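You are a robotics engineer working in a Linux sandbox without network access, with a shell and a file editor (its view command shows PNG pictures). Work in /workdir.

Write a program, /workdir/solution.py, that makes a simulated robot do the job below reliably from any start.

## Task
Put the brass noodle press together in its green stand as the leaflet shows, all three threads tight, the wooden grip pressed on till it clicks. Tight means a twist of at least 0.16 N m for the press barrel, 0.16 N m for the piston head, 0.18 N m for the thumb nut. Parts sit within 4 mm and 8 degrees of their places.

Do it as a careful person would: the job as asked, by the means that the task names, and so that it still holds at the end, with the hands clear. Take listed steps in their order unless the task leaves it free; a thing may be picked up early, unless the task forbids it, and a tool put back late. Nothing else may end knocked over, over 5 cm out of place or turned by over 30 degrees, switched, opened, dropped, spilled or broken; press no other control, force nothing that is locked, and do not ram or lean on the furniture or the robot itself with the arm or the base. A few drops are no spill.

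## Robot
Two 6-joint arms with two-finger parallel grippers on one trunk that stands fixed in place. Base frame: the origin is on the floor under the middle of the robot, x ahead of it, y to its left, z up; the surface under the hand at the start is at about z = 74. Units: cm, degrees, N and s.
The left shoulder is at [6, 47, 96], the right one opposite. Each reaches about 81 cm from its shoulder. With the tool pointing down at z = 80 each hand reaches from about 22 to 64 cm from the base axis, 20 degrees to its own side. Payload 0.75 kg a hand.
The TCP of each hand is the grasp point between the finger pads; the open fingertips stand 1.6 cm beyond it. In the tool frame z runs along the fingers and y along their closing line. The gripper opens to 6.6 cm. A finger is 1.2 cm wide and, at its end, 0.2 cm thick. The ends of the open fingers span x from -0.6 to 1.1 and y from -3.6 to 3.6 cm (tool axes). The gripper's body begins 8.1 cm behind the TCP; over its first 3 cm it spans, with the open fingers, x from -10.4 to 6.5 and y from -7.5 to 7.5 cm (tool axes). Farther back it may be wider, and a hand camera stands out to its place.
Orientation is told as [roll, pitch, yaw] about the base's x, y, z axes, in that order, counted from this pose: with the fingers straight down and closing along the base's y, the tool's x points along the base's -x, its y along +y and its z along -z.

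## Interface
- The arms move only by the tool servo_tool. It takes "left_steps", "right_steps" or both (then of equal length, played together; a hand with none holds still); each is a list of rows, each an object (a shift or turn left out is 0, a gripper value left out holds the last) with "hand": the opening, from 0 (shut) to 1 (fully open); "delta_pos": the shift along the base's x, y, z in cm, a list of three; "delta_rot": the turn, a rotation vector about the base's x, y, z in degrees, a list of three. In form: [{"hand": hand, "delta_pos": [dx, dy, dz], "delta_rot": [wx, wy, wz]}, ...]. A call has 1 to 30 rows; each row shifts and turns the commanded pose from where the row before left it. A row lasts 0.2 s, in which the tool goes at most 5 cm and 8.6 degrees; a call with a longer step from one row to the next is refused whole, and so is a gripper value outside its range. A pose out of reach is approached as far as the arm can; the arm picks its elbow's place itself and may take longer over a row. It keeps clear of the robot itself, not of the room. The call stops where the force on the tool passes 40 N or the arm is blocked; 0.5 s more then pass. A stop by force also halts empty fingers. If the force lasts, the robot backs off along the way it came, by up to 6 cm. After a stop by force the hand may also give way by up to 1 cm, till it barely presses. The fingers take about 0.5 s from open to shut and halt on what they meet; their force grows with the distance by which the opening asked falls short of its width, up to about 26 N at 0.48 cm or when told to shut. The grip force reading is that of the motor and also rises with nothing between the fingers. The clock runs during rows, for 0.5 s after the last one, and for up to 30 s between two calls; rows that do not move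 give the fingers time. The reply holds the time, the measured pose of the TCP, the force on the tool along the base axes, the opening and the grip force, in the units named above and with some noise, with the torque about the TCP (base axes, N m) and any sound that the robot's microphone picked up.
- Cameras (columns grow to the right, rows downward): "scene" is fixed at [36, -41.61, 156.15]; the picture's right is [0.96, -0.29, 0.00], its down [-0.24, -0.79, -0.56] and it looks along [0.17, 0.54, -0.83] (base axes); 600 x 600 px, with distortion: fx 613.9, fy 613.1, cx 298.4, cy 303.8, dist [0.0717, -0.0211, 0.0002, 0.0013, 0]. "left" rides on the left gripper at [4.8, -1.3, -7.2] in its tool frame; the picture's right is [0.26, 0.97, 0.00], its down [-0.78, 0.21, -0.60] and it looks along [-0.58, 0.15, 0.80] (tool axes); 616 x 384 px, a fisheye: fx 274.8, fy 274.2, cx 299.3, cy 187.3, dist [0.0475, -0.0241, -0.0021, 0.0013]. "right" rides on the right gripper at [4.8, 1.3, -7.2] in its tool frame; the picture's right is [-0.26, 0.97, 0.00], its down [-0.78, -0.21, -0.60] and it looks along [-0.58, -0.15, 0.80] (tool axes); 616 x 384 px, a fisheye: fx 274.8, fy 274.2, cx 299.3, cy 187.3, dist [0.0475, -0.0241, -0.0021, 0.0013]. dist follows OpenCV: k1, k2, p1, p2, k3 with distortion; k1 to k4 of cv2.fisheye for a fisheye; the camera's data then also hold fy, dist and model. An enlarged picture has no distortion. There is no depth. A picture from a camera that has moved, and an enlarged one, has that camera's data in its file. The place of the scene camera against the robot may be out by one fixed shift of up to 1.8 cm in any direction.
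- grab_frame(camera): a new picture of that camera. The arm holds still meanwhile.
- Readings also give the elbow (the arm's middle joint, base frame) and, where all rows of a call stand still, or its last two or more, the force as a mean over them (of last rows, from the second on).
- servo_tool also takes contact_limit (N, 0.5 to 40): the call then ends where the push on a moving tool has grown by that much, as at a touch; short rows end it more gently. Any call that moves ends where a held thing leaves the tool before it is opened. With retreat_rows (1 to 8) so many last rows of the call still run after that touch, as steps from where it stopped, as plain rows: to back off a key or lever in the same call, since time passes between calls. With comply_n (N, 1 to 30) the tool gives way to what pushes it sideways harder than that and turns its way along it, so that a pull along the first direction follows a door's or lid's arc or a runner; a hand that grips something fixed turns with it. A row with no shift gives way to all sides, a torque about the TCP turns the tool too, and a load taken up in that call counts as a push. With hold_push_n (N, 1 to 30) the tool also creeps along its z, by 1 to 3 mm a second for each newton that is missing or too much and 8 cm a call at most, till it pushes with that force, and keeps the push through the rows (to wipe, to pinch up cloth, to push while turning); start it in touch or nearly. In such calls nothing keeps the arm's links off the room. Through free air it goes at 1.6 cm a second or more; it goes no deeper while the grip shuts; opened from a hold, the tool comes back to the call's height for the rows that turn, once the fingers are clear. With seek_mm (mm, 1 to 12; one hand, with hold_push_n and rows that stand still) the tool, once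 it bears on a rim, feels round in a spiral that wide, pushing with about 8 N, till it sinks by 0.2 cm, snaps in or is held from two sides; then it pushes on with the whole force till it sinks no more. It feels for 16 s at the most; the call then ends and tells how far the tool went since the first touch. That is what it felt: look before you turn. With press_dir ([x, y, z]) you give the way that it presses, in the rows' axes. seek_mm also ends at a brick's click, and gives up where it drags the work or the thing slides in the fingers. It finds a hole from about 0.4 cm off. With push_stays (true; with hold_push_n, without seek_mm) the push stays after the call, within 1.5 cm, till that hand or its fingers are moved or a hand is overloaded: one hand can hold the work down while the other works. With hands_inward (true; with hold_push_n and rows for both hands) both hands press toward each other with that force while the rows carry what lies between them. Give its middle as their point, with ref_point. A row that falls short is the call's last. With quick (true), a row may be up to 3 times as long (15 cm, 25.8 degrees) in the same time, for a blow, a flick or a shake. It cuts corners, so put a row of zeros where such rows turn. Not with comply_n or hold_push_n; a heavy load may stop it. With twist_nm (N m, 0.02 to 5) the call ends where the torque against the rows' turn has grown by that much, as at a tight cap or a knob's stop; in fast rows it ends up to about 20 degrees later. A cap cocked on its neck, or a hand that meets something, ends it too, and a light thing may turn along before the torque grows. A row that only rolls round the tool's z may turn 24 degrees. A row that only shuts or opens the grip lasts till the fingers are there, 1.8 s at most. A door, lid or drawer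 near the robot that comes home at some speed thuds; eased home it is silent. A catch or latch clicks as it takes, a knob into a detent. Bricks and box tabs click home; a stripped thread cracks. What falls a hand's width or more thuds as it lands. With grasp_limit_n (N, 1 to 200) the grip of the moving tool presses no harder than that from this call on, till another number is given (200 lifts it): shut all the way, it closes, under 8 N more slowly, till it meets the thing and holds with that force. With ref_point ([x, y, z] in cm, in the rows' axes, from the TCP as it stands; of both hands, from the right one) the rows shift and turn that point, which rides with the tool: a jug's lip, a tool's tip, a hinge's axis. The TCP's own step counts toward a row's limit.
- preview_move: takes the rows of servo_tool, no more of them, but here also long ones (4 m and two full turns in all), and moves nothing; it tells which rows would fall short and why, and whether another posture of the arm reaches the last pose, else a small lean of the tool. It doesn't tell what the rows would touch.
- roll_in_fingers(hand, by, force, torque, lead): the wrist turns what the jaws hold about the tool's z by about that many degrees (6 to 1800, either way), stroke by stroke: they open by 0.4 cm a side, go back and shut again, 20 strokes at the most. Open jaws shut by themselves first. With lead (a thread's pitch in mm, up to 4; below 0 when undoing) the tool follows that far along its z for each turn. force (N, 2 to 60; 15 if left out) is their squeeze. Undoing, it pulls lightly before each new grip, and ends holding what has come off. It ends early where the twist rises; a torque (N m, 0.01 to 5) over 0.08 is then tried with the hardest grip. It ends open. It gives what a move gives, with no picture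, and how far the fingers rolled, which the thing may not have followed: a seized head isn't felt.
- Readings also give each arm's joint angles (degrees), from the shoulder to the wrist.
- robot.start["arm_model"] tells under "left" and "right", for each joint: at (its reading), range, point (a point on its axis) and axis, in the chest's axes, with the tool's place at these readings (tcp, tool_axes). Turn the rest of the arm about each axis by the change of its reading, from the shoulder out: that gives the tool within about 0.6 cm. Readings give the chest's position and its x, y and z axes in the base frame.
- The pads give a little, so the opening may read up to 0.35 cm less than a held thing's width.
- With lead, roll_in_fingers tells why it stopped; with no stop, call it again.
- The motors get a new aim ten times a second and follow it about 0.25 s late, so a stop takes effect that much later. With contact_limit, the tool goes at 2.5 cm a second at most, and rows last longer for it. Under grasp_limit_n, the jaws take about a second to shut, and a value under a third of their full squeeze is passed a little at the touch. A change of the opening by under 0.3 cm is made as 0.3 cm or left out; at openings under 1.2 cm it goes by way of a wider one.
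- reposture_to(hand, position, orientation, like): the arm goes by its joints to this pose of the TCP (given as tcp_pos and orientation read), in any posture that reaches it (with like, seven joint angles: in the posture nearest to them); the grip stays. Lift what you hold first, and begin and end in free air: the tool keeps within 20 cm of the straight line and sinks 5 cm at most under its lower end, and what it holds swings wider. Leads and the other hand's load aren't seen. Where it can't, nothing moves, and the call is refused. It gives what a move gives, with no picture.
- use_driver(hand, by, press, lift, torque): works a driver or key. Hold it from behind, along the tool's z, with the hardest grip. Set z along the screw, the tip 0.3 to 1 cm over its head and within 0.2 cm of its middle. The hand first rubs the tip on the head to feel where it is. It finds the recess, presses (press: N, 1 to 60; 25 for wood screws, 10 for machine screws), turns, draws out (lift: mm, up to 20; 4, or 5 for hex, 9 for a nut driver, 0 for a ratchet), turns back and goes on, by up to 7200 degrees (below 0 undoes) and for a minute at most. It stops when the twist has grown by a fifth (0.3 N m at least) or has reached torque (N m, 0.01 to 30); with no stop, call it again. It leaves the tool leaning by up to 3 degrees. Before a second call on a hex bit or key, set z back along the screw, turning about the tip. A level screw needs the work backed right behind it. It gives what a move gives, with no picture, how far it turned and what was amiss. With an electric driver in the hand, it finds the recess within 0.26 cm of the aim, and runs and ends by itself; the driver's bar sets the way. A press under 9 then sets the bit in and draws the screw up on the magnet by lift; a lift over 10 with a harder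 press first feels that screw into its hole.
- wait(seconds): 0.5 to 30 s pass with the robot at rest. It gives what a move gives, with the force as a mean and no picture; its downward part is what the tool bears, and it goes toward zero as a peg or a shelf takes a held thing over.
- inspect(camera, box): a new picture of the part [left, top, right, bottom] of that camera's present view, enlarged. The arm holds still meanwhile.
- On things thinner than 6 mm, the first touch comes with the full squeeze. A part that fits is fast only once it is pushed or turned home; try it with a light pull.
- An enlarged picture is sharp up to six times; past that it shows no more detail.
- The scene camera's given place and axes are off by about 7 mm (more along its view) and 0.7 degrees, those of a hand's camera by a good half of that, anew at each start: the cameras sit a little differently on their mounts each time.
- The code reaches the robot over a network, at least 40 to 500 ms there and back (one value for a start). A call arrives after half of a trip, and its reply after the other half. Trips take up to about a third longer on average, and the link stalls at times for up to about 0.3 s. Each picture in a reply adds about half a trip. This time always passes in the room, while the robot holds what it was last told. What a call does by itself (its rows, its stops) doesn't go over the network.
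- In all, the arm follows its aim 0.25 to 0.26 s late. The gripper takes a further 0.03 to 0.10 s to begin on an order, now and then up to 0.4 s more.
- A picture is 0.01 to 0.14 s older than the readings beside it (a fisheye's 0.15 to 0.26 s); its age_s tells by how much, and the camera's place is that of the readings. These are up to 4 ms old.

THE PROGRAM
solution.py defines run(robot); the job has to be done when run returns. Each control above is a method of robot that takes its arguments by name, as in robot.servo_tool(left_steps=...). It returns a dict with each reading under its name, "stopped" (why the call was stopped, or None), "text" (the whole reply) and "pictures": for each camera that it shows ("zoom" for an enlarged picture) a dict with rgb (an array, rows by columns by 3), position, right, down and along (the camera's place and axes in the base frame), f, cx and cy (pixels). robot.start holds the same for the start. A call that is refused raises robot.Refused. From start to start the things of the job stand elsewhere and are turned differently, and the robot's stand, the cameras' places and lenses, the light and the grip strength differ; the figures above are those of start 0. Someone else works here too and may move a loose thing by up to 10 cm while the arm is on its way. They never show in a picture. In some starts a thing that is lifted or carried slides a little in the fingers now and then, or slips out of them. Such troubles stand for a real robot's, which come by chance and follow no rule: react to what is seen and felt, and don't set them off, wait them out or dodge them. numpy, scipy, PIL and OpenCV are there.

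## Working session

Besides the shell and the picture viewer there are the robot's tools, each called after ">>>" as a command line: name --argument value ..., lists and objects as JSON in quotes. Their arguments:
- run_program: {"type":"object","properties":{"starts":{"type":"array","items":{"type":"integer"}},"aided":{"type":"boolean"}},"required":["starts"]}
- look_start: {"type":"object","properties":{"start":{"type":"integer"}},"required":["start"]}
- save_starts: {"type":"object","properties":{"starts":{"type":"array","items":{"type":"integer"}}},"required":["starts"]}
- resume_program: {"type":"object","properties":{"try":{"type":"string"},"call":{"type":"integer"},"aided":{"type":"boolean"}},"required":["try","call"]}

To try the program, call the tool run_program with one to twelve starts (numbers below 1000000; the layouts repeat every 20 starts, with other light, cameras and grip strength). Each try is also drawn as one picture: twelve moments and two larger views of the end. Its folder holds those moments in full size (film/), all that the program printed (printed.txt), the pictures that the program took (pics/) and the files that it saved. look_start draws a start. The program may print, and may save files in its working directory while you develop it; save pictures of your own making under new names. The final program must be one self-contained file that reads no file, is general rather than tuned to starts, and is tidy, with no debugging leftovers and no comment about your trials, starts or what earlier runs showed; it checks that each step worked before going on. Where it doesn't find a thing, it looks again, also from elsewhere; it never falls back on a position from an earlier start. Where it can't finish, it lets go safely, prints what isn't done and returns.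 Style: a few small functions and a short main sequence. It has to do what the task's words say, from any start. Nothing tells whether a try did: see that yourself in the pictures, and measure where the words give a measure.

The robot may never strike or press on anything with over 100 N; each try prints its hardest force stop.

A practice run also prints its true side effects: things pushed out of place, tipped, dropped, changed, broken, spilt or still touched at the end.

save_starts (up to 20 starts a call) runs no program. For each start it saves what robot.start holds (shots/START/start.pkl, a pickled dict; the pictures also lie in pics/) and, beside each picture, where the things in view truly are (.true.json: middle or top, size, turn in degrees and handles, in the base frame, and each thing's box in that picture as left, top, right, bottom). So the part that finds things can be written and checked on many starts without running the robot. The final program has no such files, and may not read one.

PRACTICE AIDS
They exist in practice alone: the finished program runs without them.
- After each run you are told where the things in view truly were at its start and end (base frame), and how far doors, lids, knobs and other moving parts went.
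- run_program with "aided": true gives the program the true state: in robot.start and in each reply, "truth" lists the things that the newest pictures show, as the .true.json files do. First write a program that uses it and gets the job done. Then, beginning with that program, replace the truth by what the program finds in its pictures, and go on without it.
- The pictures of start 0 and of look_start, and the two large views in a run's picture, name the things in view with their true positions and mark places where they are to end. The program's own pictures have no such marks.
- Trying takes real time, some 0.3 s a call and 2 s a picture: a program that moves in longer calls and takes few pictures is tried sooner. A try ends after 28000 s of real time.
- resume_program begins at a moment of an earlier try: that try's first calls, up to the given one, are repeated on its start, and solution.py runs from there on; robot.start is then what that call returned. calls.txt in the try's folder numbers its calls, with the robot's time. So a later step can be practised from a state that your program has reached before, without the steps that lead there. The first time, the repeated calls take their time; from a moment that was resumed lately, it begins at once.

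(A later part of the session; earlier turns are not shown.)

```bash
cd /workdir; cat runs/035_start13/notes.txt | cut -c1-200
```

```text
tighten ['', 'head'] call 0 t=549.5
plan_strokes ['', 'head'] call 0 t=549.5
   strokes right 46 [92.3  2.3]
    grip right calls 1-1 6.6 -> 6.59 TRUE [51.2, 4.0, 89.8] yaw -61.0 tilt 0
  look 3 right head  True m=0.56 moved [-0.05  0.02 -0.06  0.12  0.29  0.  ] sd [0.01 0.02 0.01] ERR [-0.08  0.05  0.13  0.    0.21  0.  ]
    swing 4 True to 4 [ 0.71 -0.05  1.63] T [0.03 0.01 0.12] F [-10.6 -19.5   0.9] TRUE [51.2, 4.0, 89.8] yaw -65.0 tilt 0
    swing 5 True to 96 [ 0.47 -0.51 -0.12] T [-0.05 -0.04 -0.17] F [-18.2 -13.7   1.5] TRUE [51.2, 4.0, 89.8] yaw -65.0 tilt 0
    swing 6 True to 74 [ 0.27 -0.06  0.13] T [-0.02  0.08  0.18] F [16.4 13.3 -4.4] TRUE [51.2, 4.0, 89.8] yaw -65.0 tilt 0
    swing 7 True to 94 [ 0.35 -0.26  0.03] T [ 0.04  0.04 -0.15] F [-19.7 -14.6   0. ] TRUE [51.2, 4.0, 89.8] yaw -65.0 tilt 0
    swing 8 True to 72 [0.08 0.33 0.16] T [-0.02  0.14  0.13] F [16.4 11.9 -5. ] TRUE [51.2, 4.0, 89.8] yaw -65.0 tilt 0
    swing 9 True to 93 [ 0.09 -0.08 -0.  ] T [-0.09 -0.07 -0.15] F [-19.4 -13.6   0.4] TRUE [51.2, 4.0, 89.8] yaw -65.0 tilt 0
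    lower right calls 10-15 miss [-0.   0.1 -0. ] F [-0.1  0.5  3.2]
    grip right calls 16-16 0 -> 5.73 TRUE [51.2, 4.0, 89.8] yaw -65.0 tilt 0
    swing 17 True to 5 [ 0.02  0.09 -0.32] T [-0.21 -0.09  0.24] F [ -9.9 -18.5   2.8] TRUE [51.1, 4.0, 89.7] yaw -153.0 tilt 0
    grip right calls 18-18 6.6 -> 6.59 TRUE [51.1, 4.0, 89.7] yaw -153.0 tilt 0
    swing 19 True to 92 [-0.06  0.19  0.02] T [ 0.16  0.09 -0.21] F [-19.4 -13.9   3. ] TRUE [51.2, 4.0, 89.7] yaw -127.0 tilt 0
    grip right calls 20-20 0 -> 5.73 TRUE [51.2, 4.0, 89.7] yaw -126.0 tilt 0
    swing 21 True to 5 [ 0.15  0.02 -0.33] T [ 0.03 -0.17  0.25] F [-11.  -21.    2.7] TRUE [51.1, 4.1, 89.7] yaw 147.0 tilt 0
    grip right calls 22-22 6.6 -> 6.59 TRUE [51.1, 4.0, 89.7] yaw 147.0 tilt 0
    swing 23 True to 93 [ 0.1   0.05 -0.02] T [ 0.13  0.08 -0.17] F [-20.1 -14.2   2.6] TRUE [51.2, 4.0, 89.7] yaw -164.0 tilt 0
    grip right calls 24-24 0 -> 5.66 TRUE [51.1, 4.0, 89.7] yaw -164.0 tilt 0
    swing 25 True to 5 [ 0.03 -0.02 -0.34] T [0.2  0.09 0.14] F [-10.2 -20.9   4. ] TRUE [51.1, 4.1, 89.7] yaw 108.0 tilt 0
    grip right calls 26-26 6.6 -> 6.59 TRUE [51.1, 4.1, 89.7] yaw 108.0 tilt 0
    swing 27 True to 92 [ 0.03 -0.02 -0.04] T [ 0.08  0.08 -0.19] F [-18.9 -13.4   2.6] TRUE [51.2, 4.0, 89.7] yaw 155.0 tilt 0
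    grip right calls 28-28 0 -> 5.69 TRUE [51.2, 4.0, 89.7] yaw 155.0 tilt 0
    swing 29 True to 5 [ 0.02 -0.   -0.35] T [-0.2  -0.02  0.23] F [ -9.6 -18.3   4.2] TRUE [51.1, 4.0, 89.6] yaw 68.0 tilt 0
    grip right calls 30-30 6.6 -> 6.59 TRUE [51.1, 4.0, 89.6] yaw 67.0 tilt 0
    swing 31 True to 92 [-0.02  0.1  -0.01] T [ 0.08 -0.01 -0.11] F [-19.3 -13.5   2.1] TRUE [51.2, 4.0, 89.7] yaw 107.0 tilt 0
    grip right calls 32-32 0 -> 5.66 TRUE [51.2, 4.0, 89.7] yaw 107.0 tilt 0
    swing 33 True to 5 [-0.   -0.02 -0.38] T [-0.16 -0.18  0.23] F [-12.4 -21.    4.5] TRUE [51.2, 4.1, 89.6] yaw 19.0 tilt 0
    grip right calls 34-34 6.6 -> 6.59 TRUE [51.1, 4.1, 89.6] yaw 19.0 tilt 0
    swing 35 True to 93 [ 0.   -0.1  -0.06] T [ 0.13  0.09 -0.17] F [-19.4 -14.3   1.9] TRUE [51.2, 4.0, 89.6] yaw 69.0 tilt 0
    grip right calls 36-36 0 -> 5.69 TRUE [51.2, 4.0, 89.6] yaw 69.0 tilt 0
    swing 37 True to 6 [ 0.02 -0.   -0.37] T [0.25 0.09 0.15] F [ -9.1 -18.9   3.9] TRUE [50.9, 4.1, 89.6] yaw -19.0 tilt 1
    grip right calls 38-38 6.6 -> 6.59 TRUE [51.1, 3.9, 89.6] yaw -19.0 tilt 0
    swing 39 True to 92 [ 0.06  0.06 -0.05] T [ 0.08  0.1  -0.2 ] F [-19.5 -14.6   1.3] TRUE [51.2, 4.0, 89.6] yaw 20.0 tilt 0
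    grip right calls 40-40 0 -> 5.69 TRUE [51.2, 4.0, 89.6] yaw 20.0 tilt 0
    swing 41 True to 5 [ 0.1  -0.   -0.38] T [-0.12 -0.05  0.24] F [-11.1 -19.1   4.3] TRUE [51.1, 4.1, 89.6] yaw -67.0 tilt 0
    grip right calls 42-42 6.6 -> 6.59 TRUE [51.1, 4.1, 89.6] yaw -68.0 tilt 0
    swing 43 True to 92 [ 0.05 -0.06  0.11] T [ 0.    0.13 -0.06] F [-4.7 -3.8  2.4] TRUE [51.2, 4.0, 89.6] yaw -35.0 tilt 0
    grip right calls 44-44 0 -> 5.66 TRUE [51.1, 4.0, 89.6] yaw -35.0 tilt 0
    swing 45 True to 5 [-0.02  0.14 -0.23] T [0.02 0.   0.19] F [-10.8 -19.8   3.4] TRUE [51.1, 4.0, 89.5] yaw -122.0 tilt 0
    grip right calls 46-46 6.6 -> 6.59 TRUE [51.1, 3.9, 89.5] yaw -122.0 tilt 0
    swing 47 True to 92 [-0.08  0.03 -0.03] T [ 0.08  0.1  -0.2 ] F [-13.5  -9.3   2.7] TRUE [51.2, 4.0, 89.5] yaw -113.0 tilt 0
    grip right calls 48-48 0 -> 5.69 TRUE [51.2, 4.0, 89.5] yaw -114.0 tilt 0
    swing 49 True to 5 [ 0.03  0.08 -0.37] T [-0.22 -0.08  0.21] F [ -9.8 -19.    3.7] TRUE [51.1, 4.0, 89.5] yaw 159.0 tilt 0
    grip right calls 50-50 6.6 -> 6.59 TRUE [51.1, 4.0, 89.5] yaw 159.0 tilt 0
    swing 51 True to 92 [0.02 0.07 0.  ] T [ 0.12  0.07 -0.2 ] F [-18.6 -14.    2.4] TRUE [51.2, 4.0, 89.5] yaw -166.0 tilt 0
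    grip right calls 52-52 0 -> 5.66 TRUE [51.1, 4.0, 89.5] yaw -165.0 tilt 0
    swing 53 True to 5 [ 0.07  0.04 -0.34] T [0.08 0.09 0.17] F [-11.1 -20.8   3.5] TRUE [51.1, 4.1, 89.5] yaw 107.0 tilt 0
    grip right calls 54-54 6.6 -> 6.59 TRUE [51.1, 4.1, 89.5] yaw 107.0 tilt 0
    swing 55 True to 92 [-0.02  0.03  0.02] T [ 0.13  0.1  -0.17] F [-19.3 -13.9   2.2] TRUE [51.2, 4.0, 89.5] yaw 145.0 tilt 0
    grip right calls 56-56 0 -> 5.66 TRUE [51.2, 4.0, 89.5] yaw 146.0 tilt 0
    swing 57 True to 5 [ 0.05  0.01 -0.32] T [-0.07 -0.08  0.24] F [-12.4 -21.7   4.8] TRUE [51.1, 4.1, 89.4] yaw 58.0 tilt 0
    grip right calls 58-58 6.6 -> 6.59 TRUE [51.1, 4.1, 89.4] yaw 58.0 tilt 0
    swing 59 True to 92 [-0.01 -0.01 -0.03] T [ 0.07  0.05 -0.2 ] F [-19.7 -14.9   2.7] TRUE [51.2, 4.0, 89.4] yaw 84.0 tilt 0
    grip right calls 60-60 0 -> 5.66 TRUE [51.2, 4.0, 89.4] yaw 84.0 tilt 0
    swing 61 True to 5 [ 0.03  0.01 -0.36] T [-0.11 -0.11  0.25] F [-11.5 -21.    3.7] TRUE [51.0, 4.0, 89.4] yaw -4.0 tilt 0
    grip right calls 62-62 6.6 -> 6.59 TRUE [51.0, 4.0, 89.4] yaw -4.0 tilt 0
    swing 63 True to 92 [-0.    0.01 -0.03] T [ 0.04 -0.06 -0.05] F [-19.1 -14.    2.2] TRUE [51.2, 4.0, 89.4] yaw 25.0 tilt 0
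    grip right calls 64-64 0 -> 5.66 TRUE [51.2, 4.0, 89.4] yaw 25.0 tilt 0
    swing 65 True to 5 [-0.1   0.09 -0.17] T [0.16 0.   0.19] F [ -8.6 -20.2   1.8] TRUE [51.0, 4.0, 89.4] yaw -63.0 tilt 0
    grip right calls 66-66 6.6 -> 6.55 TRUE [51.0, 4.0, 89.4] yaw -63.0 tilt 0
    swing 67 True to 92 [ 0.02 -0.04  0.07] T [ 0.11  0.04 -0.14] F [-20.1 -14.    2.5] TRUE [51.1, 4.0, 89.4] yaw -32.0 tilt 0
    grip right calls 68-68 0 -> 5.66 TRUE [51.1, 4.0, 89.4] yaw -32.0 tilt 0
    swing 69 True to 5 [ 0.03  0.03 -0.29] T [ 0.12 -0.01  0.22] F [-10.1 -20.5   2.9] TRUE [51.0, 4.0, 89.3] yaw -120.0 tilt 0
    grip right calls 70-70 6.6 -> 6.59 TRUE [51.0, 4.0, 89.3] yaw -120.0 tilt 0
    swing 71 True to 92 [-0.04 -0.16 -0.11] T [-0.15  0.1   0.02] F [5.6 5.9 1.5] TRUE [51.1, 4.1, 89.3] yaw -90.0 tilt 0
    grip right calls 72-72 0 -> 5.69 TRUE [51.2, 4.1, 89.4] yaw -90.0 tilt 0
    swing 73 True to 4 [-0.08  0.07 -0.43] T [-0.18 -0.09  0.18] F [ -9.1 -18.6   3.4] TRUE [51.0, 4.0, 89.3] yaw -178.0 tilt 0
    grip right calls 74-74 6.6 -> 6.59 TRUE [51.0, 4.0, 89.3] yaw -178.0 tilt 0
    swing 75 True to 93 [ 0.01  0.09 -0.07] T [ 0.13  0.08 -0.18] F [-19.5 -14.    2.4] TRUE [51.1, 4.0, 89.3] yaw -148.0 tilt 0
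    grip right calls 76-76 0 -> 5.69 TRUE [51.1, 4.0, 89.3] yaw -148.0 tilt 0
    swing 77 True to 5 [ 0.04  0.02 -0.39] T [ 0.02 -0.02  0.24] F [-11.5 -20.1   5.4] TRUE [51.1, 4.1, 89.3] yaw 124.0 tilt 0
    grip right calls 78-78 6.6 -> 6.59 TRUE [51.0, 4.1, 89.3] yaw 124.0 tilt 0
    swing 79 True to 92 [0.07 0.03 0.04] T [ 0.05  0.02 -0.04] F [-13.8 -10.1   2.1] TRUE [51.1, 4.1, 89.3] yaw 150.0 tilt 0
    grip right calls 80-80 0 -> 5.66 TRUE [51.1, 4.1, 89.3] yaw 150.0 tilt 0
    swing 81 True to 5 [ 0.09  0.01 -0.28] T [-0.01 -0.05  0.2 ] F [-10.1 -18.9   4. ] TRUE [51.1, 4.1, 89.2] yaw 62.0 tilt 0
    grip right calls 82-82 6.6 -> 6.59 TRUE [51.1, 4.1, 89.2] yaw 62.0 tilt 0
    swing 83 True to 92 [0.07 0.01 0.06] T [ 0.13  0.05 -0.18] F [-18.4 -13.    2.5] TRUE [51.2, 4.0, 89.2] yaw 84.0 tilt 0
    grip right calls 84-84 0 -> 5.66 TRUE [51.2, 4.1, 89.2] yaw 85.0 tilt 0
    swing 85 True to 5 [ 0.06  0.02 -0.29] T [ 0.08 -0.15  0.22] F [-10.9 -20.2   3.9] TRUE [51.1, 4.1, 89.2] yaw -4.0 tilt 0
    grip right calls 86-86 6.6 -> 6.59 TRUE [51.1, 4.0, 89.2] yaw -4.0 tilt 0
    swing 87 True to 93 [0.02 0.04 0.05] T [ 0.13  0.06 -0.17] F [-19.4 -13.4   2.4] TRUE [51.2, 4.0, 89.2] yaw 35.0 tilt 0
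    grip right calls 88-88 0 -> 5.66 TRUE [51.2, 4.0, 89.2] yaw 36.0 tilt 0
    swing 89 True to 5 [ 0.05  0.08 -0.3 ] T [ 0.08 -0.11  0.43] F [-10.5 -20.5   2.6] TRUE [51.1, 4.0, 89.2] yaw -52.0 tilt 0
    grip right calls 90-90 6.6 -> 6.59 TRUE [51.1, 4.0, 89.2] yaw -52.0 tilt 0
    swing 91 True to 92 [0.1  0.12 0.05] T [-0.08 -0.06 -0.19] F [-18.9 -13.6   3. ] TRUE [51.2, 4.0, 89.2] yaw -49.0 tilt 0
    grip right calls 92-92 0 -> 5.66 TRUE [51.2, 4.0, 89.2] yaw -49.0 tilt 0
   >> 93 servo_tool stopped in row 4 (right hand): the torque grew by the amount asked; the commanded pose is now the measured one
    swing 93 False to 76 [-0.08  0.39 -0.34] T [ 0.07 -0.08 -0.1 ] F [-13.1  -9.9   0.4] TRUE [51.0, 3.9, 89.2] yaw -64.0 tilt 0
    grip right calls 94-94 6.6 -> 6.59 TRUE [51.0, 4.0, 89.2] yaw -64.0 tilt 0
    swing 95 True to 93 [ 0.   -0.25  0.46] T [ 0.11  0.06 -0.16] F [-19.3 -13.9   2. ] TRUE [51.0, 4.0, 89.2] yaw -63.0 tilt 0
    swing 96 True to 73 [0.11 0.27 0.2 ] T [0.02 0.06 0.15] F [14.9 12.1 -6. ] TRUE [51.1, 3.9, 89.2] yaw -65.0 tilt 0
    swing 97 True to 92 [ 0.05 -0.18  0.12] T [ 0.03  0.14 -0.06] F [-10.7  -6.7   2.8] TRUE [51.1, 3.9, 89.2] yaw -65.0 tilt 0
    grip right calls 98-98 0 -> 5.62 TRUE [51.1, 3.9, 89.2] yaw -65.0 tilt 0
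   >> 99 servo_tool stopped in row 4 (right hand): the torque grew by the amount asked; the commanded pose is now the measured one
    swing 99 False to 75 [ 0.36 -0.04 -0.4 ] T [ 0.38 -0.18 -0.15] F [-11.6  -8.3  -0.6] TRUE [50.0, 3.3, 89.4] yaw -64.0 tilt 6
    grip right calls 100-100 6.6 -> 6.59 TRUE [51.1, 3.9, 89.2] yaw -65.0 tilt 0
  look 102 right head  True m=0.59 moved [-0.05 -0.12  0.03 -0.05 -0.18 -0.  ] sd [0.02 0.01 0.01] ERR [-0.05  0.03  0.16  0.    0.33  0.  ]
fit ['', 'crank'] call 102 t=None
locate ['', 'crank'] call 102 t=None
  look 104 right crank  True m=0.62 moved [-0.53  0.1  -0.15  0.06 -0.   -2.  ] sd [0.01 0.02 0.05] ERR [ 0.05 -0.03  0.09  0.11  0.26  0.  ]
pick ['', 'crank'] call 104 t=None
plan ['', 'crank'] call 104 t=None
   plan right heading 88 turn 0
    grip right calls 105-105 4.46 -> 4.49 TRUE [47.1, -13.2, 76.7] yaw -78.0 tilt 0
  look 107 right crank  False m=0.03 moved [ 0.23 -0.1   0.05  0.06 -0.04  0.31] sd [0.04 0.03 0.03] ERR [-3.62  3.27  0.14  7.42  0.31  0.  ]
pick TROUBLE the crank is no longer under the hand call 107
let_go [''] call 107 t=None
    grip left calls 108-108 6.6 -> 6.59 TRUE [51.0, -16.6, 76.7] yaw -85.0 tilt 0
    grip right calls 109-109 5.99 -> 6.01 TRUE [51.0, -16.6, 76.7] yaw -85.0 tilt 0
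    grip right calls 111-111 6.6 -> 6.59 TRUE [51.0, -16.6, 76.7] yaw -85.0 tilt 0
locate ['', 'crank'] call 111 t=887.8
  look 113 right crank  False m=0.08 moved [ 1.68  0.59 -0.08  0.09 -0.11 -0.2 ] sd [0.02 0.06 0.13] ERR [-2.19  3.99  0.02  6.9   0.39  0.  ]
survey ['', '', False] call 113 t=None
   found crank (array([ 51.72, -16.53,  74.97]), -83)
  look 124 right crank  True m=0.56 moved [-0.68 -0.04  0.06  0.03 -0.02 -2.25] sd [0.01 0.02 0.05] ERR [0.04 0.02 0.12 0.14 0.33 0.  ]
pick ['', 'crank'] call 124 t=None
plan ['', 'crank'] call 124 t=None
   plan right heading 83 turn 0
    grip right calls 125-125 4.46 -> 4.49 TRUE [51.0, -16.6, 76.7] yaw -85.0 tilt 0
  look 127 right crank  True m=0.64 moved [-0.07 -0.01 -0.02 -0.26  0.12 -0.25] sd [0.01 0.01 0.01] ERR [-0.03  0.02  0.1  -0.11  0.34  0.  ]
    settle right calls 128-130 miss [-0.03 -0.06  0.01] rot [ 0.13 -0.73 -0.17]
  look 131 right crank  True m=0.64 moved [-0.02  0.01  0.   -0.    0.16 -0.04] sd [0.01 0.   0.01] ERR [-0.05  0.03  0.1  -0.15  0.28  0.  ]
    settle right calls 132-131 miss [-0.08 -0.03  0.03] rot [ 0.2  -0.69 -0.18]
    lower right calls 132-140 miss [-0.27 -0.04 -0.1 ] F [-4.2 -0.3  1. ]
    grip right calls 141-141 0 -> 2.22 TRUE [51.3, -16.6, 76.8] yaw -85.0 tilt 0
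place ['', 'crank', 0] call 141 t=945.2
set_down ['', 'crank', 0] call 142 t=950.1
  look 143 right crank held True m=0.66 moved [ 0.24 -0.1  -0.44 -0.61  0.75  0.3 ] sd [0.01 0.01 0.01] ERR [-0.08  0.1   0.17  0.43  2.18  2.  ]
  look 144 right head  True m=0.62 moved [-0.01  0.02  0.03 -0.05  0.    0.  ] sd [0.02 0.02 0.02] ERR [-0.05  0.06  0.19  0.    0.32  0.  ]
    settle right calls 145-147 miss [-0.03  0.01  0.21] rot [ 0.93 -0.61 -0.43]
  look 148 right crank held True m=0.69 moved [ 0.02 -0.03  0.01 -0.6   0.02  0.02] sd [0.01 0.01 0.01] ERR [-0.04  0.07  0.3  -0.56  1.62  2.  ]
  look 149 right head  True m=0.62 moved [ 0.03 -0.01 -0.02  0.01  0.01  0.  ] sd [0.02 0.02 0.02] ERR [-0.03  0.05  0.17  0.    0.31  0.  ]
    settle right calls 150-154 miss [ 0.01 -0.01  0.  ] rot [ 0.43 -0.4  -0.18]
    lower right calls 155-158 miss [ 0.08  0.12 -2.54] F [-8.5 -6.3 -7.6]
  look 159 right crank held True m=0.70 moved [-0.01 -0.01 -0.01 -0.03  0.    0.09] sd [0.01 0.01 0.01] ERR [-0.04  0.04  0.2   0.42  0.65  1.  ]
   seated False
set_down ['', 'crank', 0] call 160 t=979.7
  look 161 right crank held True m=0.69 moved [ 0.04 -0.04 -0.02 -0.06  0.01 -0.02] sd [0.01 0.01 0.01] ERR [-0.07 -0.02  0.17 -0.36  0.61  1.  ]
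  look 162 right head  True m=0.59 moved [-0.01 -0.02 -0.   -0.05  0.02  0.  ] sd [0.03 0.03 0.03] ERR [-0.03  0.04  0.17  0.    0.28  0.  ]
    settle right calls 163-168 miss [ 0.05 -0.06  0.2 ] rot [-0.48 -0.08 -0.53]
  look 169 right crank held True m=0.68 moved [ 0.03 -0.03  0.03 -0.02 -0.02  0.  ] sd [0.01 0.01 0.01] ERR [-0.09  0.06  0.19 -0.47  0.48  1.  ]
  look 170 right head  True m=0.59 moved [-0.01  0.01  0.01  0.01 -0.04  0.  ] sd [0.03 0.03 0.02] ERR [-0.05  0.04  0.18  0.    0.32  0.  ]
    settle right calls 171-170 miss [-0.   -0.02  0.17] rot [-0.46 -0.06 -0.53]
    lower right calls 171-181 miss [0.06 0.02 0.  ] F [4.4 3.8 0.3]
  look 182 right crank held True m=0.63 moved [ 0.03 -0.03  0.02 -0.1  -0.05  0.07] sd [0.01 0.01 0.01] ERR [-0.03  0.05  0.3  -0.5   1.64  2.  ]
   seated True
    grip right calls 183-183 3.76 -> 3.74 TRUE [51.1, 3.9, 94.7] yaw -89.0 tilt 0
  look 185 right crank  True m=0.65 moved [ 0.02  0.   -0.01 -0.07  0.27  0.61] sd [0.01 0.01 0.01] ERR [-0.05  0.05  0.17 -0.39  0.15  0.  ]
fit ['', 'washer'] call 185 t=None
locate ['', 'washer'] call 185 t=None
  look 187 right washer  True m=0.61 moved [-1.03  0.    0.55  0.02 -0.03 -0.  ] sd [0.05 0.03 0.14] ERR [ 0.09  0.02 -0.04  0.    0.38  0.  ]
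pick ['', 'washer'] call 188 t=None
plan ['', 'washer'] call 188 t=None
   plan right heading -7 turn 160
    grip right calls 189-189 4.36 -> 4.33 TRUE [47.1, -24.0, 75.8] yaw -90.0 tilt 0
< truncated lines 160-187 >
....16 -0.95 -0.29]
  look 240 right nut  True m=0.41 moved [-0.01  0.01 -0.05 -0.08 -0.    0.  ] sd [0.01 0.02 0.01] ERR [-0.02 -0.02  0.13  0.    0.38  0.  ]
    settle right calls 241-240 miss [-0.03  0.07  0.  ] rot [ 0.26 -0.93 -0.25]
    lower right calls 241-249 miss [-0.36 -0.01 -0.18] F [-2.1  0.4  2.6]
    grip right calls 250-250 0 -> 2.5 TRUE [55.5, -24.2, 75.8] yaw -89.0 tilt 0
place ['', 'nut', 65] call 250 t=1141.7
set_down ['', 'nut', 65] call 251 t=1147.4
  look 252 right nut held True m=0.48 moved [ 0.37 -0.25  0.02  1.3  -0.56 -0.02] sd [0.02 0.04 0.01] ERR [-0.05  0.04  0.1   0.    2.81  2.  ]
  look 253 right head  True m=0.56 moved [ 0.02  0.03 -0.01 -0.02  0.01  0.  ] sd [0.04 0.02 0.03] ERR [-0.03  0.08  0.16  0.    0.3   0.  ]
    settle right calls 254-256 miss [-0.07 -0.03 -0.15] rot [-0.84  0.55 -0.02]
  look 257 right nut held True m=0.49 moved [-0.01 -0.05 -0.   -0.48  0.12  0.08] sd [0.02 0.03 0.01] ERR [-0.02  0.05  0.2   0.    0.83  0.  ]
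  look 258 right head  True m=0.58 moved [ 0.01 -0.   -0.    0.01 -0.03  0.  ] sd [0.02 0.01 0.02] ERR [-0.02  0.08  0.15  0.    0.33  0.  ]
    settle right calls 259-265 miss [0.08 0.01 0.  ] rot [-0.36  0.43 -0.23]
    lower right calls 266-268 miss [ 0.01  0.   -0.02] F [2.1 3.1 4.8]
  look 269 right nut held True m=0.53 moved [ 0.02 -0.02 -0.02 -0.52  0.09  0.06] sd [0.02 0.04 0.01] ERR [-0.05  0.05  0.16  0.    0.71  0.  ]
   seated True
    grip right calls 270-270 4.05 -> 4.1 TRUE [51.1, 3.9, 96.1] yaw -109.0 tilt 0
  look 272 right nut  True m=0.50 moved [ 0.02  0.02 -0.01  0.32  0.44 -0.  ] sd [0.02 0.03 0.02] ERR [-0.03  0.08  0.15  0.    0.27  0.  ]
tighten ['', 'nut'] call 272 t=None
plan_strokes ['', 'nut'] call 272 t=None
   strokes left 46 [ 11.42 -98.58]
    grip left calls 274-274 4.75 -> 4.8 TRUE [51.1, 3.9, 96.1] yaw -109.0 tilt 0
  look 276 left nut  True m=0.49 moved [ 0.09  0.14  0.04  0.18 -0.09 -0.  ] sd [0.02 0.02 0.01] ERR [0.05 0.22 0.19 0.   0.44 0.  ]
    swing 277 True to -98 [-0.01 -0.03  0.63] T [-0.02  0.02  0.16] F [-18.    7.9  -3. ] TRUE [51.1, 3.9, 96.1] yaw -109.0 tilt 0
    swing 278 True to 14 [-0.42 -0.35 -0.61] T [-0.05  0.06 -0.16] F [-2.9  5.5  1.6] TRUE [51.1, 3.9, 96.1] yaw -109.0 tilt 0
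    swing 279 True to -8 [-0.27  0.03 -0.1 ] T [ 0.1  -0.03  0.15] F [ 10.5 -13.8   1.2] TRUE [51.1, 3.9, 96.1] yaw -109.0 tilt 0
    swing 280 True to 13 [-0.25 -0.19 -0.04] T [-0.05  0.08 -0.16] F [-8.2 15.  -2.8] TRUE [51.1, 3.9, 96.1] yaw -109.0 tilt 0
    swing 281 True to -9 [ 0.12  0.12 -0.23] T [ 0.08 -0.01  0.18] F [  9.6 -14.1   1.4] TRUE [51.1, 3.9, 96.1] yaw -109.0 tilt 0
    swing 282 True to 12 [-0.01 -0.16  0.05] T [-0.08  0.11 -0.05] F [-9.1 13.7 -2.4] TRUE [51.1, 3.9, 96.1] yaw -109.0 tilt 0
    lower left calls 283-287 miss [0.06 0.07 0.24] F [ 5.5 -7.4  2. ]
    grip left calls 288-288 0 -> 2.5 TRUE [51.1, 3.9, 96.1] yaw -109.0 tilt 0
    swing 289 True to -97 [ 0.05  0.05 -0.17] T [-0.09  0.04  0.18] F [-15.2   7.9  -2. ] TRUE [51.0, 4.0, 96.1] yaw 142.0 tilt 0
    grip left calls 290-290 4.75 -> 4.8 TRUE [51.1, 3.9, 96.1] yaw 142.0 tilt 0
    swing 291 True to 11 [-0.12  0.05  0.02] T [ 0.06 -0.13 -0.13] F [-12.   15.5  -1.8] TRUE [51.1, 3.9, 96.1] yaw 142.0 tilt 0
    grip left calls 292-292 0 -> 2.5 TRUE [51.1, 3.9, 96.1] yaw 143.0 tilt 0
    swing 293 True to -97 [ 0.17  0.16 -0.36] T [-0.01  0.04  0.16] F [-16.2   7.4  -2.3] TRUE [50.9, 4.1, 96.1] yaw 34.0 tilt 1
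    grip left calls 294-294 4.75 -> 4.8 TRUE [51.1, 3.9, 96.0] yaw 34.0 tilt 0
    swing 295 True to 12 [ 0.   -0.09  0.09] T [-0.07  0.08 -0.12] F [-9.7 15.7 -1.8] TRUE [51.1, 3.9, 96.0] yaw 34.0 tilt 0
    grip left calls 296-296 0 -> 2.5 TRUE [51.1, 4.0, 96.0] yaw 34.0 tilt 0
    swing 297 True to -97 [ 0.05  0.14 -0.34] T [-0.1   0.11  0.19] F [-16.    7.1  -2.5] TRUE [51.0, 4.0, 96.0] yaw -75.0 tilt 0
    grip left calls 298-298 4.75 -> 4.72 TRUE [51.1, 4.0, 96.0] yaw -74.0 tilt 0
    swing 299 True to 11 [ 0.03 -0.09  0.  ] T [-0.08  0.09 -0.18] F [-7.  12.5 -1.5] TRUE [51.1, 4.0, 96.0] yaw -74.0 tilt 0
    grip left calls 300-300 0 -> 2.5 TRUE [51.1, 4.0, 96.0] yaw -74.0 tilt 0
    swing 301 True to -97 [ 0.01  0.16 -0.37] T [0.01 0.21 0.18] F [-15.4   7.2  -0.4] TRUE [51.1, 4.0, 96.0] yaw 177.0 tilt 0
    grip left calls 302-302 4.75 -> 4.72 TRUE [51.1, 4.0, 96.0] yaw 177.0 tilt 0
    swing 303 True to 11 [-0.07  0.14 -0.02] T [-0.04  0.11 -0.12] F [-10.8  17.4  -2.1] TRUE [51.1, 4.0, 96.0] yaw 177.0 tilt 0
    grip left calls 304-304 0 -> 2.5 TRUE [51.2, 3.9, 96.0] yaw 178.0 tilt 0
    swing 305 True to -97 [ 0.14  0.14 -0.36] T [-0.01  0.09  0.17] F [-15.3   7.3  -1.3] TRUE [51.0, 4.0, 96.0] yaw 69.0 tilt 1
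    grip left calls 306-306 4.75 -> 4.72 TRUE [51.1, 3.9, 96.0] yaw 69.0 tilt 0
    swing 307 True to 12 [-0.01 -0.05 -0.06] T [ 0.04 -0.11 -0.1 ] F [-11.1  15.   -1.7] TRUE [51.1, 3.9, 96.0] yaw 69.0 tilt 0
    grip left calls 308-308 0 -> 2.5 TRUE [51.1, 3.9, 96.0] yaw 69.0 tilt 0
    swing 309 True to -97 [ 0.08  0.16 -0.42] T [0.03 0.12 0.12] F [-14.8   6.9  -1.4] TRUE [51.0, 4.0, 95.9] yaw -39.0 tilt 0
    grip left calls 310-310 4.75 -> 4.72 TRUE [51.1, 3.9, 95.9] yaw -39.0 tilt 0
    swing 311 True to 11 [-0.03  0.04  0.1 ] T [-0.08  0.06 -0.14] F [-10.9  15.4  -2.1] TRUE [51.1, 3.9, 95.9] yaw -39.0 tilt 0
    grip left calls 312-312 0 -> 2.5 TRUE [51.1, 3.9, 95.9] yaw -39.0 tilt 0
    swing 313 True to -97 [ 0.12  0.17 -0.35] T [-0.1   0.06  0.14] F [-15.8   7.7  -2.1] TRUE [51.0, 4.0, 95.9] yaw -147.0 tilt 0
    grip left calls 314-314 4.75 -> 4.72 TRUE [51.1, 3.9, 95.9] yaw -147.0 tilt 0
    swing 315 True to 11 [ 0.03 -0.03  0.04] T [ 0.    0.11 -0.07] F [-4.9  8.4 -0.2] TRUE [51.1, 3.9, 95.9] yaw -147.0 tilt 0
    grip left calls 316-316 0 -> 2.5 TRUE [51.1, 4.0, 95.9] yaw -147.0 tilt 0
    swing 317 True to -97 [ 0.08  0.15 -0.32] T [-0.03  0.14  0.16] F [-16.3   7.5   0.3] TRUE [51.0, 4.0, 95.9] yaw 105.0 tilt 0
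    grip left calls 318-318 4.75 -> 4.72 TRUE [51.1, 3.9, 95.9] yaw 105.0 tilt 0
    swing 319 True to 11 [-0.02 -0.12 -0.01] T [ 0.05 -0.1  -0.17] F [-10.3  16.1  -2. ] TRUE [51.1, 3.9, 95.9] yaw 105.0 tilt 0
    grip left calls 320-320 0 -> 2.5 TRUE [51.1, 4.0, 95.9] yaw 105.0 tilt 0
    swing 321 True to -97 [ 0.04  0.22 -0.4 ] T [0.06 0.17 0.19] F [-13.7   5.3   0.3] TRUE [51.1, 4.0, 95.8] yaw -4.0 tilt 0
    grip left calls 322-322 4.75 -> 4.72 TRUE [51.1, 4.0, 95.8] yaw -4.0 tilt 0
    swing 323 True to 12 [0.06 0.01 0.18] T [-0.06  0.08 -0.14] F [-10.   15.5  -2.7] TRUE [51.1, 4.0, 95.8] yaw -4.0 tilt 0
    grip left calls 324-324 0 -> 2.5 TRUE [51.1, 3.9, 95.8] yaw -4.0 tilt 0
    swing 325 True to -97 [ 0.05  0.12 -0.27] T [-0.11  0.2   0.15] F [-17.1   7.   -1.1] TRUE [51.0, 4.0, 95.8] yaw -113.0 tilt 0
    grip left calls 326-326 4.75 -> 4.72 TRUE [51.1, 4.0, 95.8] yaw -113.0 tilt 0
    swing 327 True to 11 [ 0.02  0.06 -0.06] T [ 0.05 -0.05 -0.14] F [-11.6  15.5  -1.9] TRUE [51.1, 4.0, 95.8] yaw -113.0 tilt 0
    grip left calls 328-328 0 -> 2.5 TRUE [51.1, 3.9, 95.8] yaw -112.0 tilt 0
    swing 329 True to -97 [ 0.03  0.12 -0.44] T [0.02 0.09 0.13] F [-15.4   7.   -0.2] TRUE [51.1, 4.0, 95.8] yaw 138.0 tilt 0
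    grip left calls 330-330 4.75 -> 4.72 TRUE [51.1, 3.9, 95.8] yaw 138.0 tilt 0
    swing 331 True to 11 [ 0.04 -0.03  0.03] T [-0.05  0.03 -0.06] F [-10.2  15.4  -1.2] TRUE [51.1, 3.9, 95.8] yaw 138.0 tilt 0
    grip left calls 332-332 0 -> 2.5 TRUE [51.1, 3.9, 95.8] yaw 139.0 tilt 0
    swing 333 True to -97 [ 0.05  0.14 -0.41] T [-0.07  0.11  0.15] F [-15.7   7.5  -2. ] TRUE [51.0, 4.0, 95.8] yaw 29.0 tilt 0
    grip left calls 334-334 4.75 -> 4.72 TRUE [51.1, 3.9, 95.7] yaw 29.0 tilt 0
    swing 335 True to 11 [ 0.02  0.   -0.03] T [-0.05  0.1  -0.11] F [-10.2  15.5  -1.9] TRUE [51.1, 3.9, 95.7] yaw 29.0 tilt 0
    grip left calls 336-336 0 -> 2.5 TRUE [51.1, 3.9, 95.7] yaw 29.0 tilt 0
    swing 337 True to -97 [ 0.03  0.18 -0.38] T [0.19 0.3  0.18] F [-17.6   7.7   0.1] TRUE [51.0, 4.0, 95.7] yaw -81.0 tilt 0
    grip left calls 338-338 4.75 -> 4.72 TRUE [51.1, 3.9, 95.7] yaw -81.0 tilt 0
    swing 339 True to 11 [-0.09 -0.05  0.02] T [-0.11  0.06 -0.11] F [-10.3  15.9  -2.1] TRUE [51.1, 3.9, 95.7] yaw -81.0 tilt 0
    grip left calls 340-340 0 -> 2.5 TRUE [51.1, 3.9, 95.7] yaw -81.0 tilt 0
    swing 341 True to -97 [ 0.04  0.29 -0.39] T [0.05 0.12 0.13] F [-16.6   7.3  -0.4] TRUE [51.1, 3.9, 95.7] yaw 169.0 tilt 0
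    grip left calls 342-342 4.75 -> 4.72 TRUE [51.1, 3.9, 95.7] yaw 169.0 tilt 0
    swing 343 True to 12 [-0.    0.02 -0.08] T [-0.06  0.08 -0.14] F [-10.1  15.5  -1.9] TRUE [51.1, 3.9, 95.7] yaw 169.0 tilt 0
    grip left calls 344-344 0 -> 2.5 TRUE [51.1, 3.9, 95.7] yaw 169.0 tilt 0
    swing 345 True to -97 [ 0.06  0.19 -0.47] T [0.02 0.06 0.15] F [-16.5   6.6  -0.9] TRUE [51.0, 4.0, 95.7] yaw 59.0 tilt 0
    grip left calls 346-346 4.75 -> 4.8 TRUE [51.1, 3.9, 95.7] yaw 59.0 tilt 0
    swing 347 True to 11 [-0.08 -0.04  0.01] T [-0.06  0.06 -0.12] F [-10.4  15.8  -1.8] TRUE [51.1, 3.9, 95.7] yaw 59.0 tilt 0
    grip left calls 348-348 0 -> 2.5 TRUE [51.1, 3.9, 95.7] yaw 59.0 tilt 0
    swing 349 True to -97 [ 0.08  0.26 -0.36] T [-0.09  0.    0.18] F [-16.3   6.5  -2.4] TRUE [51.0, 4.0, 95.6] yaw -52.0 tilt 0
    grip left calls 350-350 4.75 -> 4.8 TRUE [51.1, 3.9, 95.6] yaw -52.0 tilt 0
    swing 351 True to 12 [ 0.07  0.07 -0.03] T [-0.07  0.07 -0.13] F [-10.9  14.9  -1.5] TRUE [51.1, 3.9, 95.6] yaw -52.0 tilt 0
    grip left calls 352-352 0 -> 2.46 TRUE [51.1, 3.9, 95.6] yaw -52.0 tilt 0
    swing 353 True to -97 [ 0.02  0.13 -0.44] T [0.12 0.18 0.2 ] F [-17.4   8.1  -1.1] TRUE [51.1, 3.9, 95.6] yaw -164.0 tilt 0
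    grip left calls 354-354 4.75 -> 4.76 TRUE [51.1, 3.9, 95.6] yaw -164.0 tilt 0
    swing 355 True to 11 [-0.01 -0.07  0.06] T [-0.04  0.11 -0.12] F [-9.8 15.4 -2. ] TRUE [51.1, 3.9, 95.6] yaw -164.0 tilt 0
    grip left calls 356-356 0 -> 2.42 TRUE [51.1, 3.9, 95.6] yaw -164.0 tilt 0
    swing 357 True to -97 [ 0.02  0.24 -0.32] T [0.02 0.21 0.14] F [-16.9   8.5  -2.8] TRUE [51.1, 3.9, 95.6] yaw 86.0 tilt 0
    grip left calls 358-358 4.75 -> 4.72 TRUE [51.1, 3.9, 95.6] yaw 85.0 tilt 0
    swing 359 True to 11 [-0.1   0.12 -0.09] T [-0.08 -0.03 -0.05] F [-10.7  17.   -1.5] TRUE [51.1, 3.9, 95.6] yaw 85.0 tilt 0
    grip left calls 360-360 0 -> 2.42 TRUE [51.2, 3.8, 95.6] yaw 86.0 tilt 0
    swing 361 True to -97 [ 0.1   0.22 -0.47] T [0.   0.2  0.16] F [-15.6   6.5  -1. ] TRUE [51.0, 4.0, 95.5] yaw -24.0 tilt 0
    grip left calls 362-362 4.75 -> 4.72 TRUE [51.1, 3.9, 95.5] yaw -24.0 tilt 0
    swing 363 True to 11 [0.02 0.01 0.11] T [-0.08  0.07 -0.12] F [-10.9  15.9  -1. ] TRUE [51.1, 3.9, 95.5] yaw -24.0 tilt 0
    grip left calls 364-364 0 -> 2.42 TRUE [51.1, 3.9, 95.5] yaw -24.0 tilt 0
   >> 365 servo_tool stopped in row 22 (left hand): the torque grew by the amount asked; the commanded pose is now the measured one
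    swing 365 False to -91 [ 0.07  0.1  -0.22] T [ 0.2   0.11 -0.27] F [13.6 -7.2  3.2] TRUE [51.1, 3.9, 95.5] yaw -126.0 tilt 0
    grip left calls 366-366 4.75 -> 4.72 TRUE [51.1, 3.9, 95.5] yaw -126.0 tilt 0
    swing 367 True to 9 [0.31 0.19 0.63] T [ 0.03 -0.12 -0.09] F [-9.6 15.6 -1.4] TRUE [51.1, 3.9, 95.5] yaw -126.0 tilt 0
    swing 368 True to -9 [0.1  0.34 0.35] T [ 0.07 -0.03  0.14] F [  7.6 -12.3  -0.7] TRUE [51.1, 3.9, 95.5] yaw -126.0 tilt 0
    swing 369 True to 11 [ 0.17 -0.03  0.36] T [-0.04  0.03 -0.11] F [-10.   15.2  -0.5] TRUE [51.1, 3.9, 95.5] yaw -126.0 tilt 0
    swing 370 True to -9 [-0.05  0.31  0.04] T [-0.08 -0.12 -0.01] F [  7.3 -11.1  -1.7] TRUE [51.1, 3.9, 95.5] yaw -126.0 tilt 0
    swing 371 True to 12 [ 0.08 -0.13  0.11] T [ 0.07 -0.02 -0.16] F [-10.5  15.8  -1.7] TRUE [51.1, 3.9, 95.5] yaw -126.0 tilt 0
    grip left calls 372-372 0 -> 2.46 TRUE [51.1, 3.9, 95.5] yaw -126.0 tilt 0
   >> 373 servo_tool stopped in row 10 (left hand): the torque grew by the amount asked; the commanded pose is now the measured one
    swing 373 False to -28 [ 0.23  0.45 -0.35] T [-0.27  0.07 -0.1 ] F [-7.6  9.5 -0.1] TRUE [50.9, 4.1, 95.5] yaw -131.0 tilt 1
    grip left calls 374-374 4.75 -> 4.72 TRUE [51.1, 4.0, 95.5] yaw -131.0 tilt 0
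  look 376 left nut  True m=0.49 moved [ 0.01  0.03 -0.   -0.07  0.19  0.  ] sd [0.03 0.01 0.02] ERR [0.07 0.15 0.18 0.   0.41 0.  ]
fit ['', 'grip'] call 376 t=None
locate ['', 'grip'] call 376 t=None
  look 379 right grip  True m=0.51 moved [-1.06 -0.4   0.15  0.09 -0.2   0.  ] sd [0.03 0.01 0.08] ERR [0.12 0.06 0.09 0.   0.58 0.  ]
pick ['', 'grip'] call 379 t=None
plan ['', 'grip'] call 379 t=None
   plan right heading -9 turn 165
    grip right calls 380-380 4.300000000000001 -> 4.37 TRUE [63.1, -24.0, 77.1] yaw -90.0 tilt 0
  look 382 right grip  True m=0.57 moved [-0.07  0.01  0.08 -0.02  0.25 -0.  ] sd [0.02 0.01 0.01] ERR [0.05 0.07 0.18 0.   0.35 0.  ]
    settle right calls 383-385 miss [-0.04 -0.01 -0.01] rot [ 0.46 -0.77 -0.41]
  look 386 right grip  True m=0.57 moved [ 0.01 -0.    0.    0.02  0.16 -0.  ] sd [0.02 0.01 0.01] ERR [0.07 0.06 0.18 0.   0.2  0.  ]
    settle right calls 387-386 miss [-0.02 -0.01  0.  ] rot [ 0.42 -0.73 -0.45]
    lower right calls 387-391 miss [-0.08 -0.   -0.  ] F [-10.3  -5.4   5.6]
    grip right calls 392-392 0 -> 1.99 TRUE [63.2, -23.8, 77.2] yaw -89.0 tilt 0
place ['', 'grip', 165] call 392 t=1579.1
set_down ['', 'grip', 165] call 393 t=1584.8
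  look 394 right grip held True m=0.51 moved [-0.12  0.14  0.09  0.95 -0.37  0.  ] sd [0.02 0.01 0.01] ERR [-0.12  0.03  0.21  0.    2.15  2.  ]
  look 395 right crank  True m=0.67 moved [ 0.02  0.06 -0.03  0.01  0.05  0.54] sd [0.02 0.01 0.02] ERR [-0.03  0.01  0.14  0.15  0.13  0.  ]
    settle right calls 396-398 miss [ 0.05 -0.06  0.05] rot [-1.05  0.75 -0.88]
  look 399 right grip held True m=0.51 moved [ 0.04 -0.02 -0.03 -0.1   0.07 -0.05] sd [0.02 0.01 0.01] ERR [-0.1   0.02  0.17  0.    1.36  0.  ]
  look 400 right crank  True m=0.65 moved [ 0.03 -0.   -0.03  0.01  0.05  0.02] sd [0.02 0.01 0.01] ERR [0.   0.   0.11 0.17 0.12 0.  ]
    settle right calls 401-402 miss [-0.03  0.03 -0.06] rot [-0.96  0.64 -0.78]
    lower right calls 403-413 miss [-0.14 -0.03 -0.19] F [-2.7 -2.4  1.7]
  look 414 right grip held True m=0.45 moved [ 0.03 -0.02 -0.01 -0.02 -0.19  0.04] sd [0.02 0.01 0.01] ERR [-0.09  0.04  0.14  0.    2.32  1.  ]
   seated True
   >> 422 servo_tool heard: snap
    grip right calls 424-424 3.6 -> 3.59 TRUE [51.4, -1.3, 95.9] yaw -15.0 tilt 0
  look 426 right grip  True m=0.63 moved [ 0.13  0.02  0.09  0.77 -0.19 -0.  ] sd [0.02 0.01 0.01] ERR [-0.09  0.09  0.2   0.    0.88  0.  ]
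let_go [''] call 426 t=None
    grip left calls 427-427 6.22 -> 6.2 TRUE [51.4, -1.3, 95.9] yaw -15.0 tilt 0
    grip left calls 428-428 6.6 -> 6.59 TRUE [51.4, -1.3, 95.9] yaw -15.0 tilt 0
    grip right calls 429-429 5.09 -> 5.07 TRUE [51.4, -1.3, 95.9] yaw -15.0 tilt 0
    grip right calls 431-431 6.6 -> 6.55 TRUE [51.4, -1.3, 95.9] yaw -15.0 tilt 0
```

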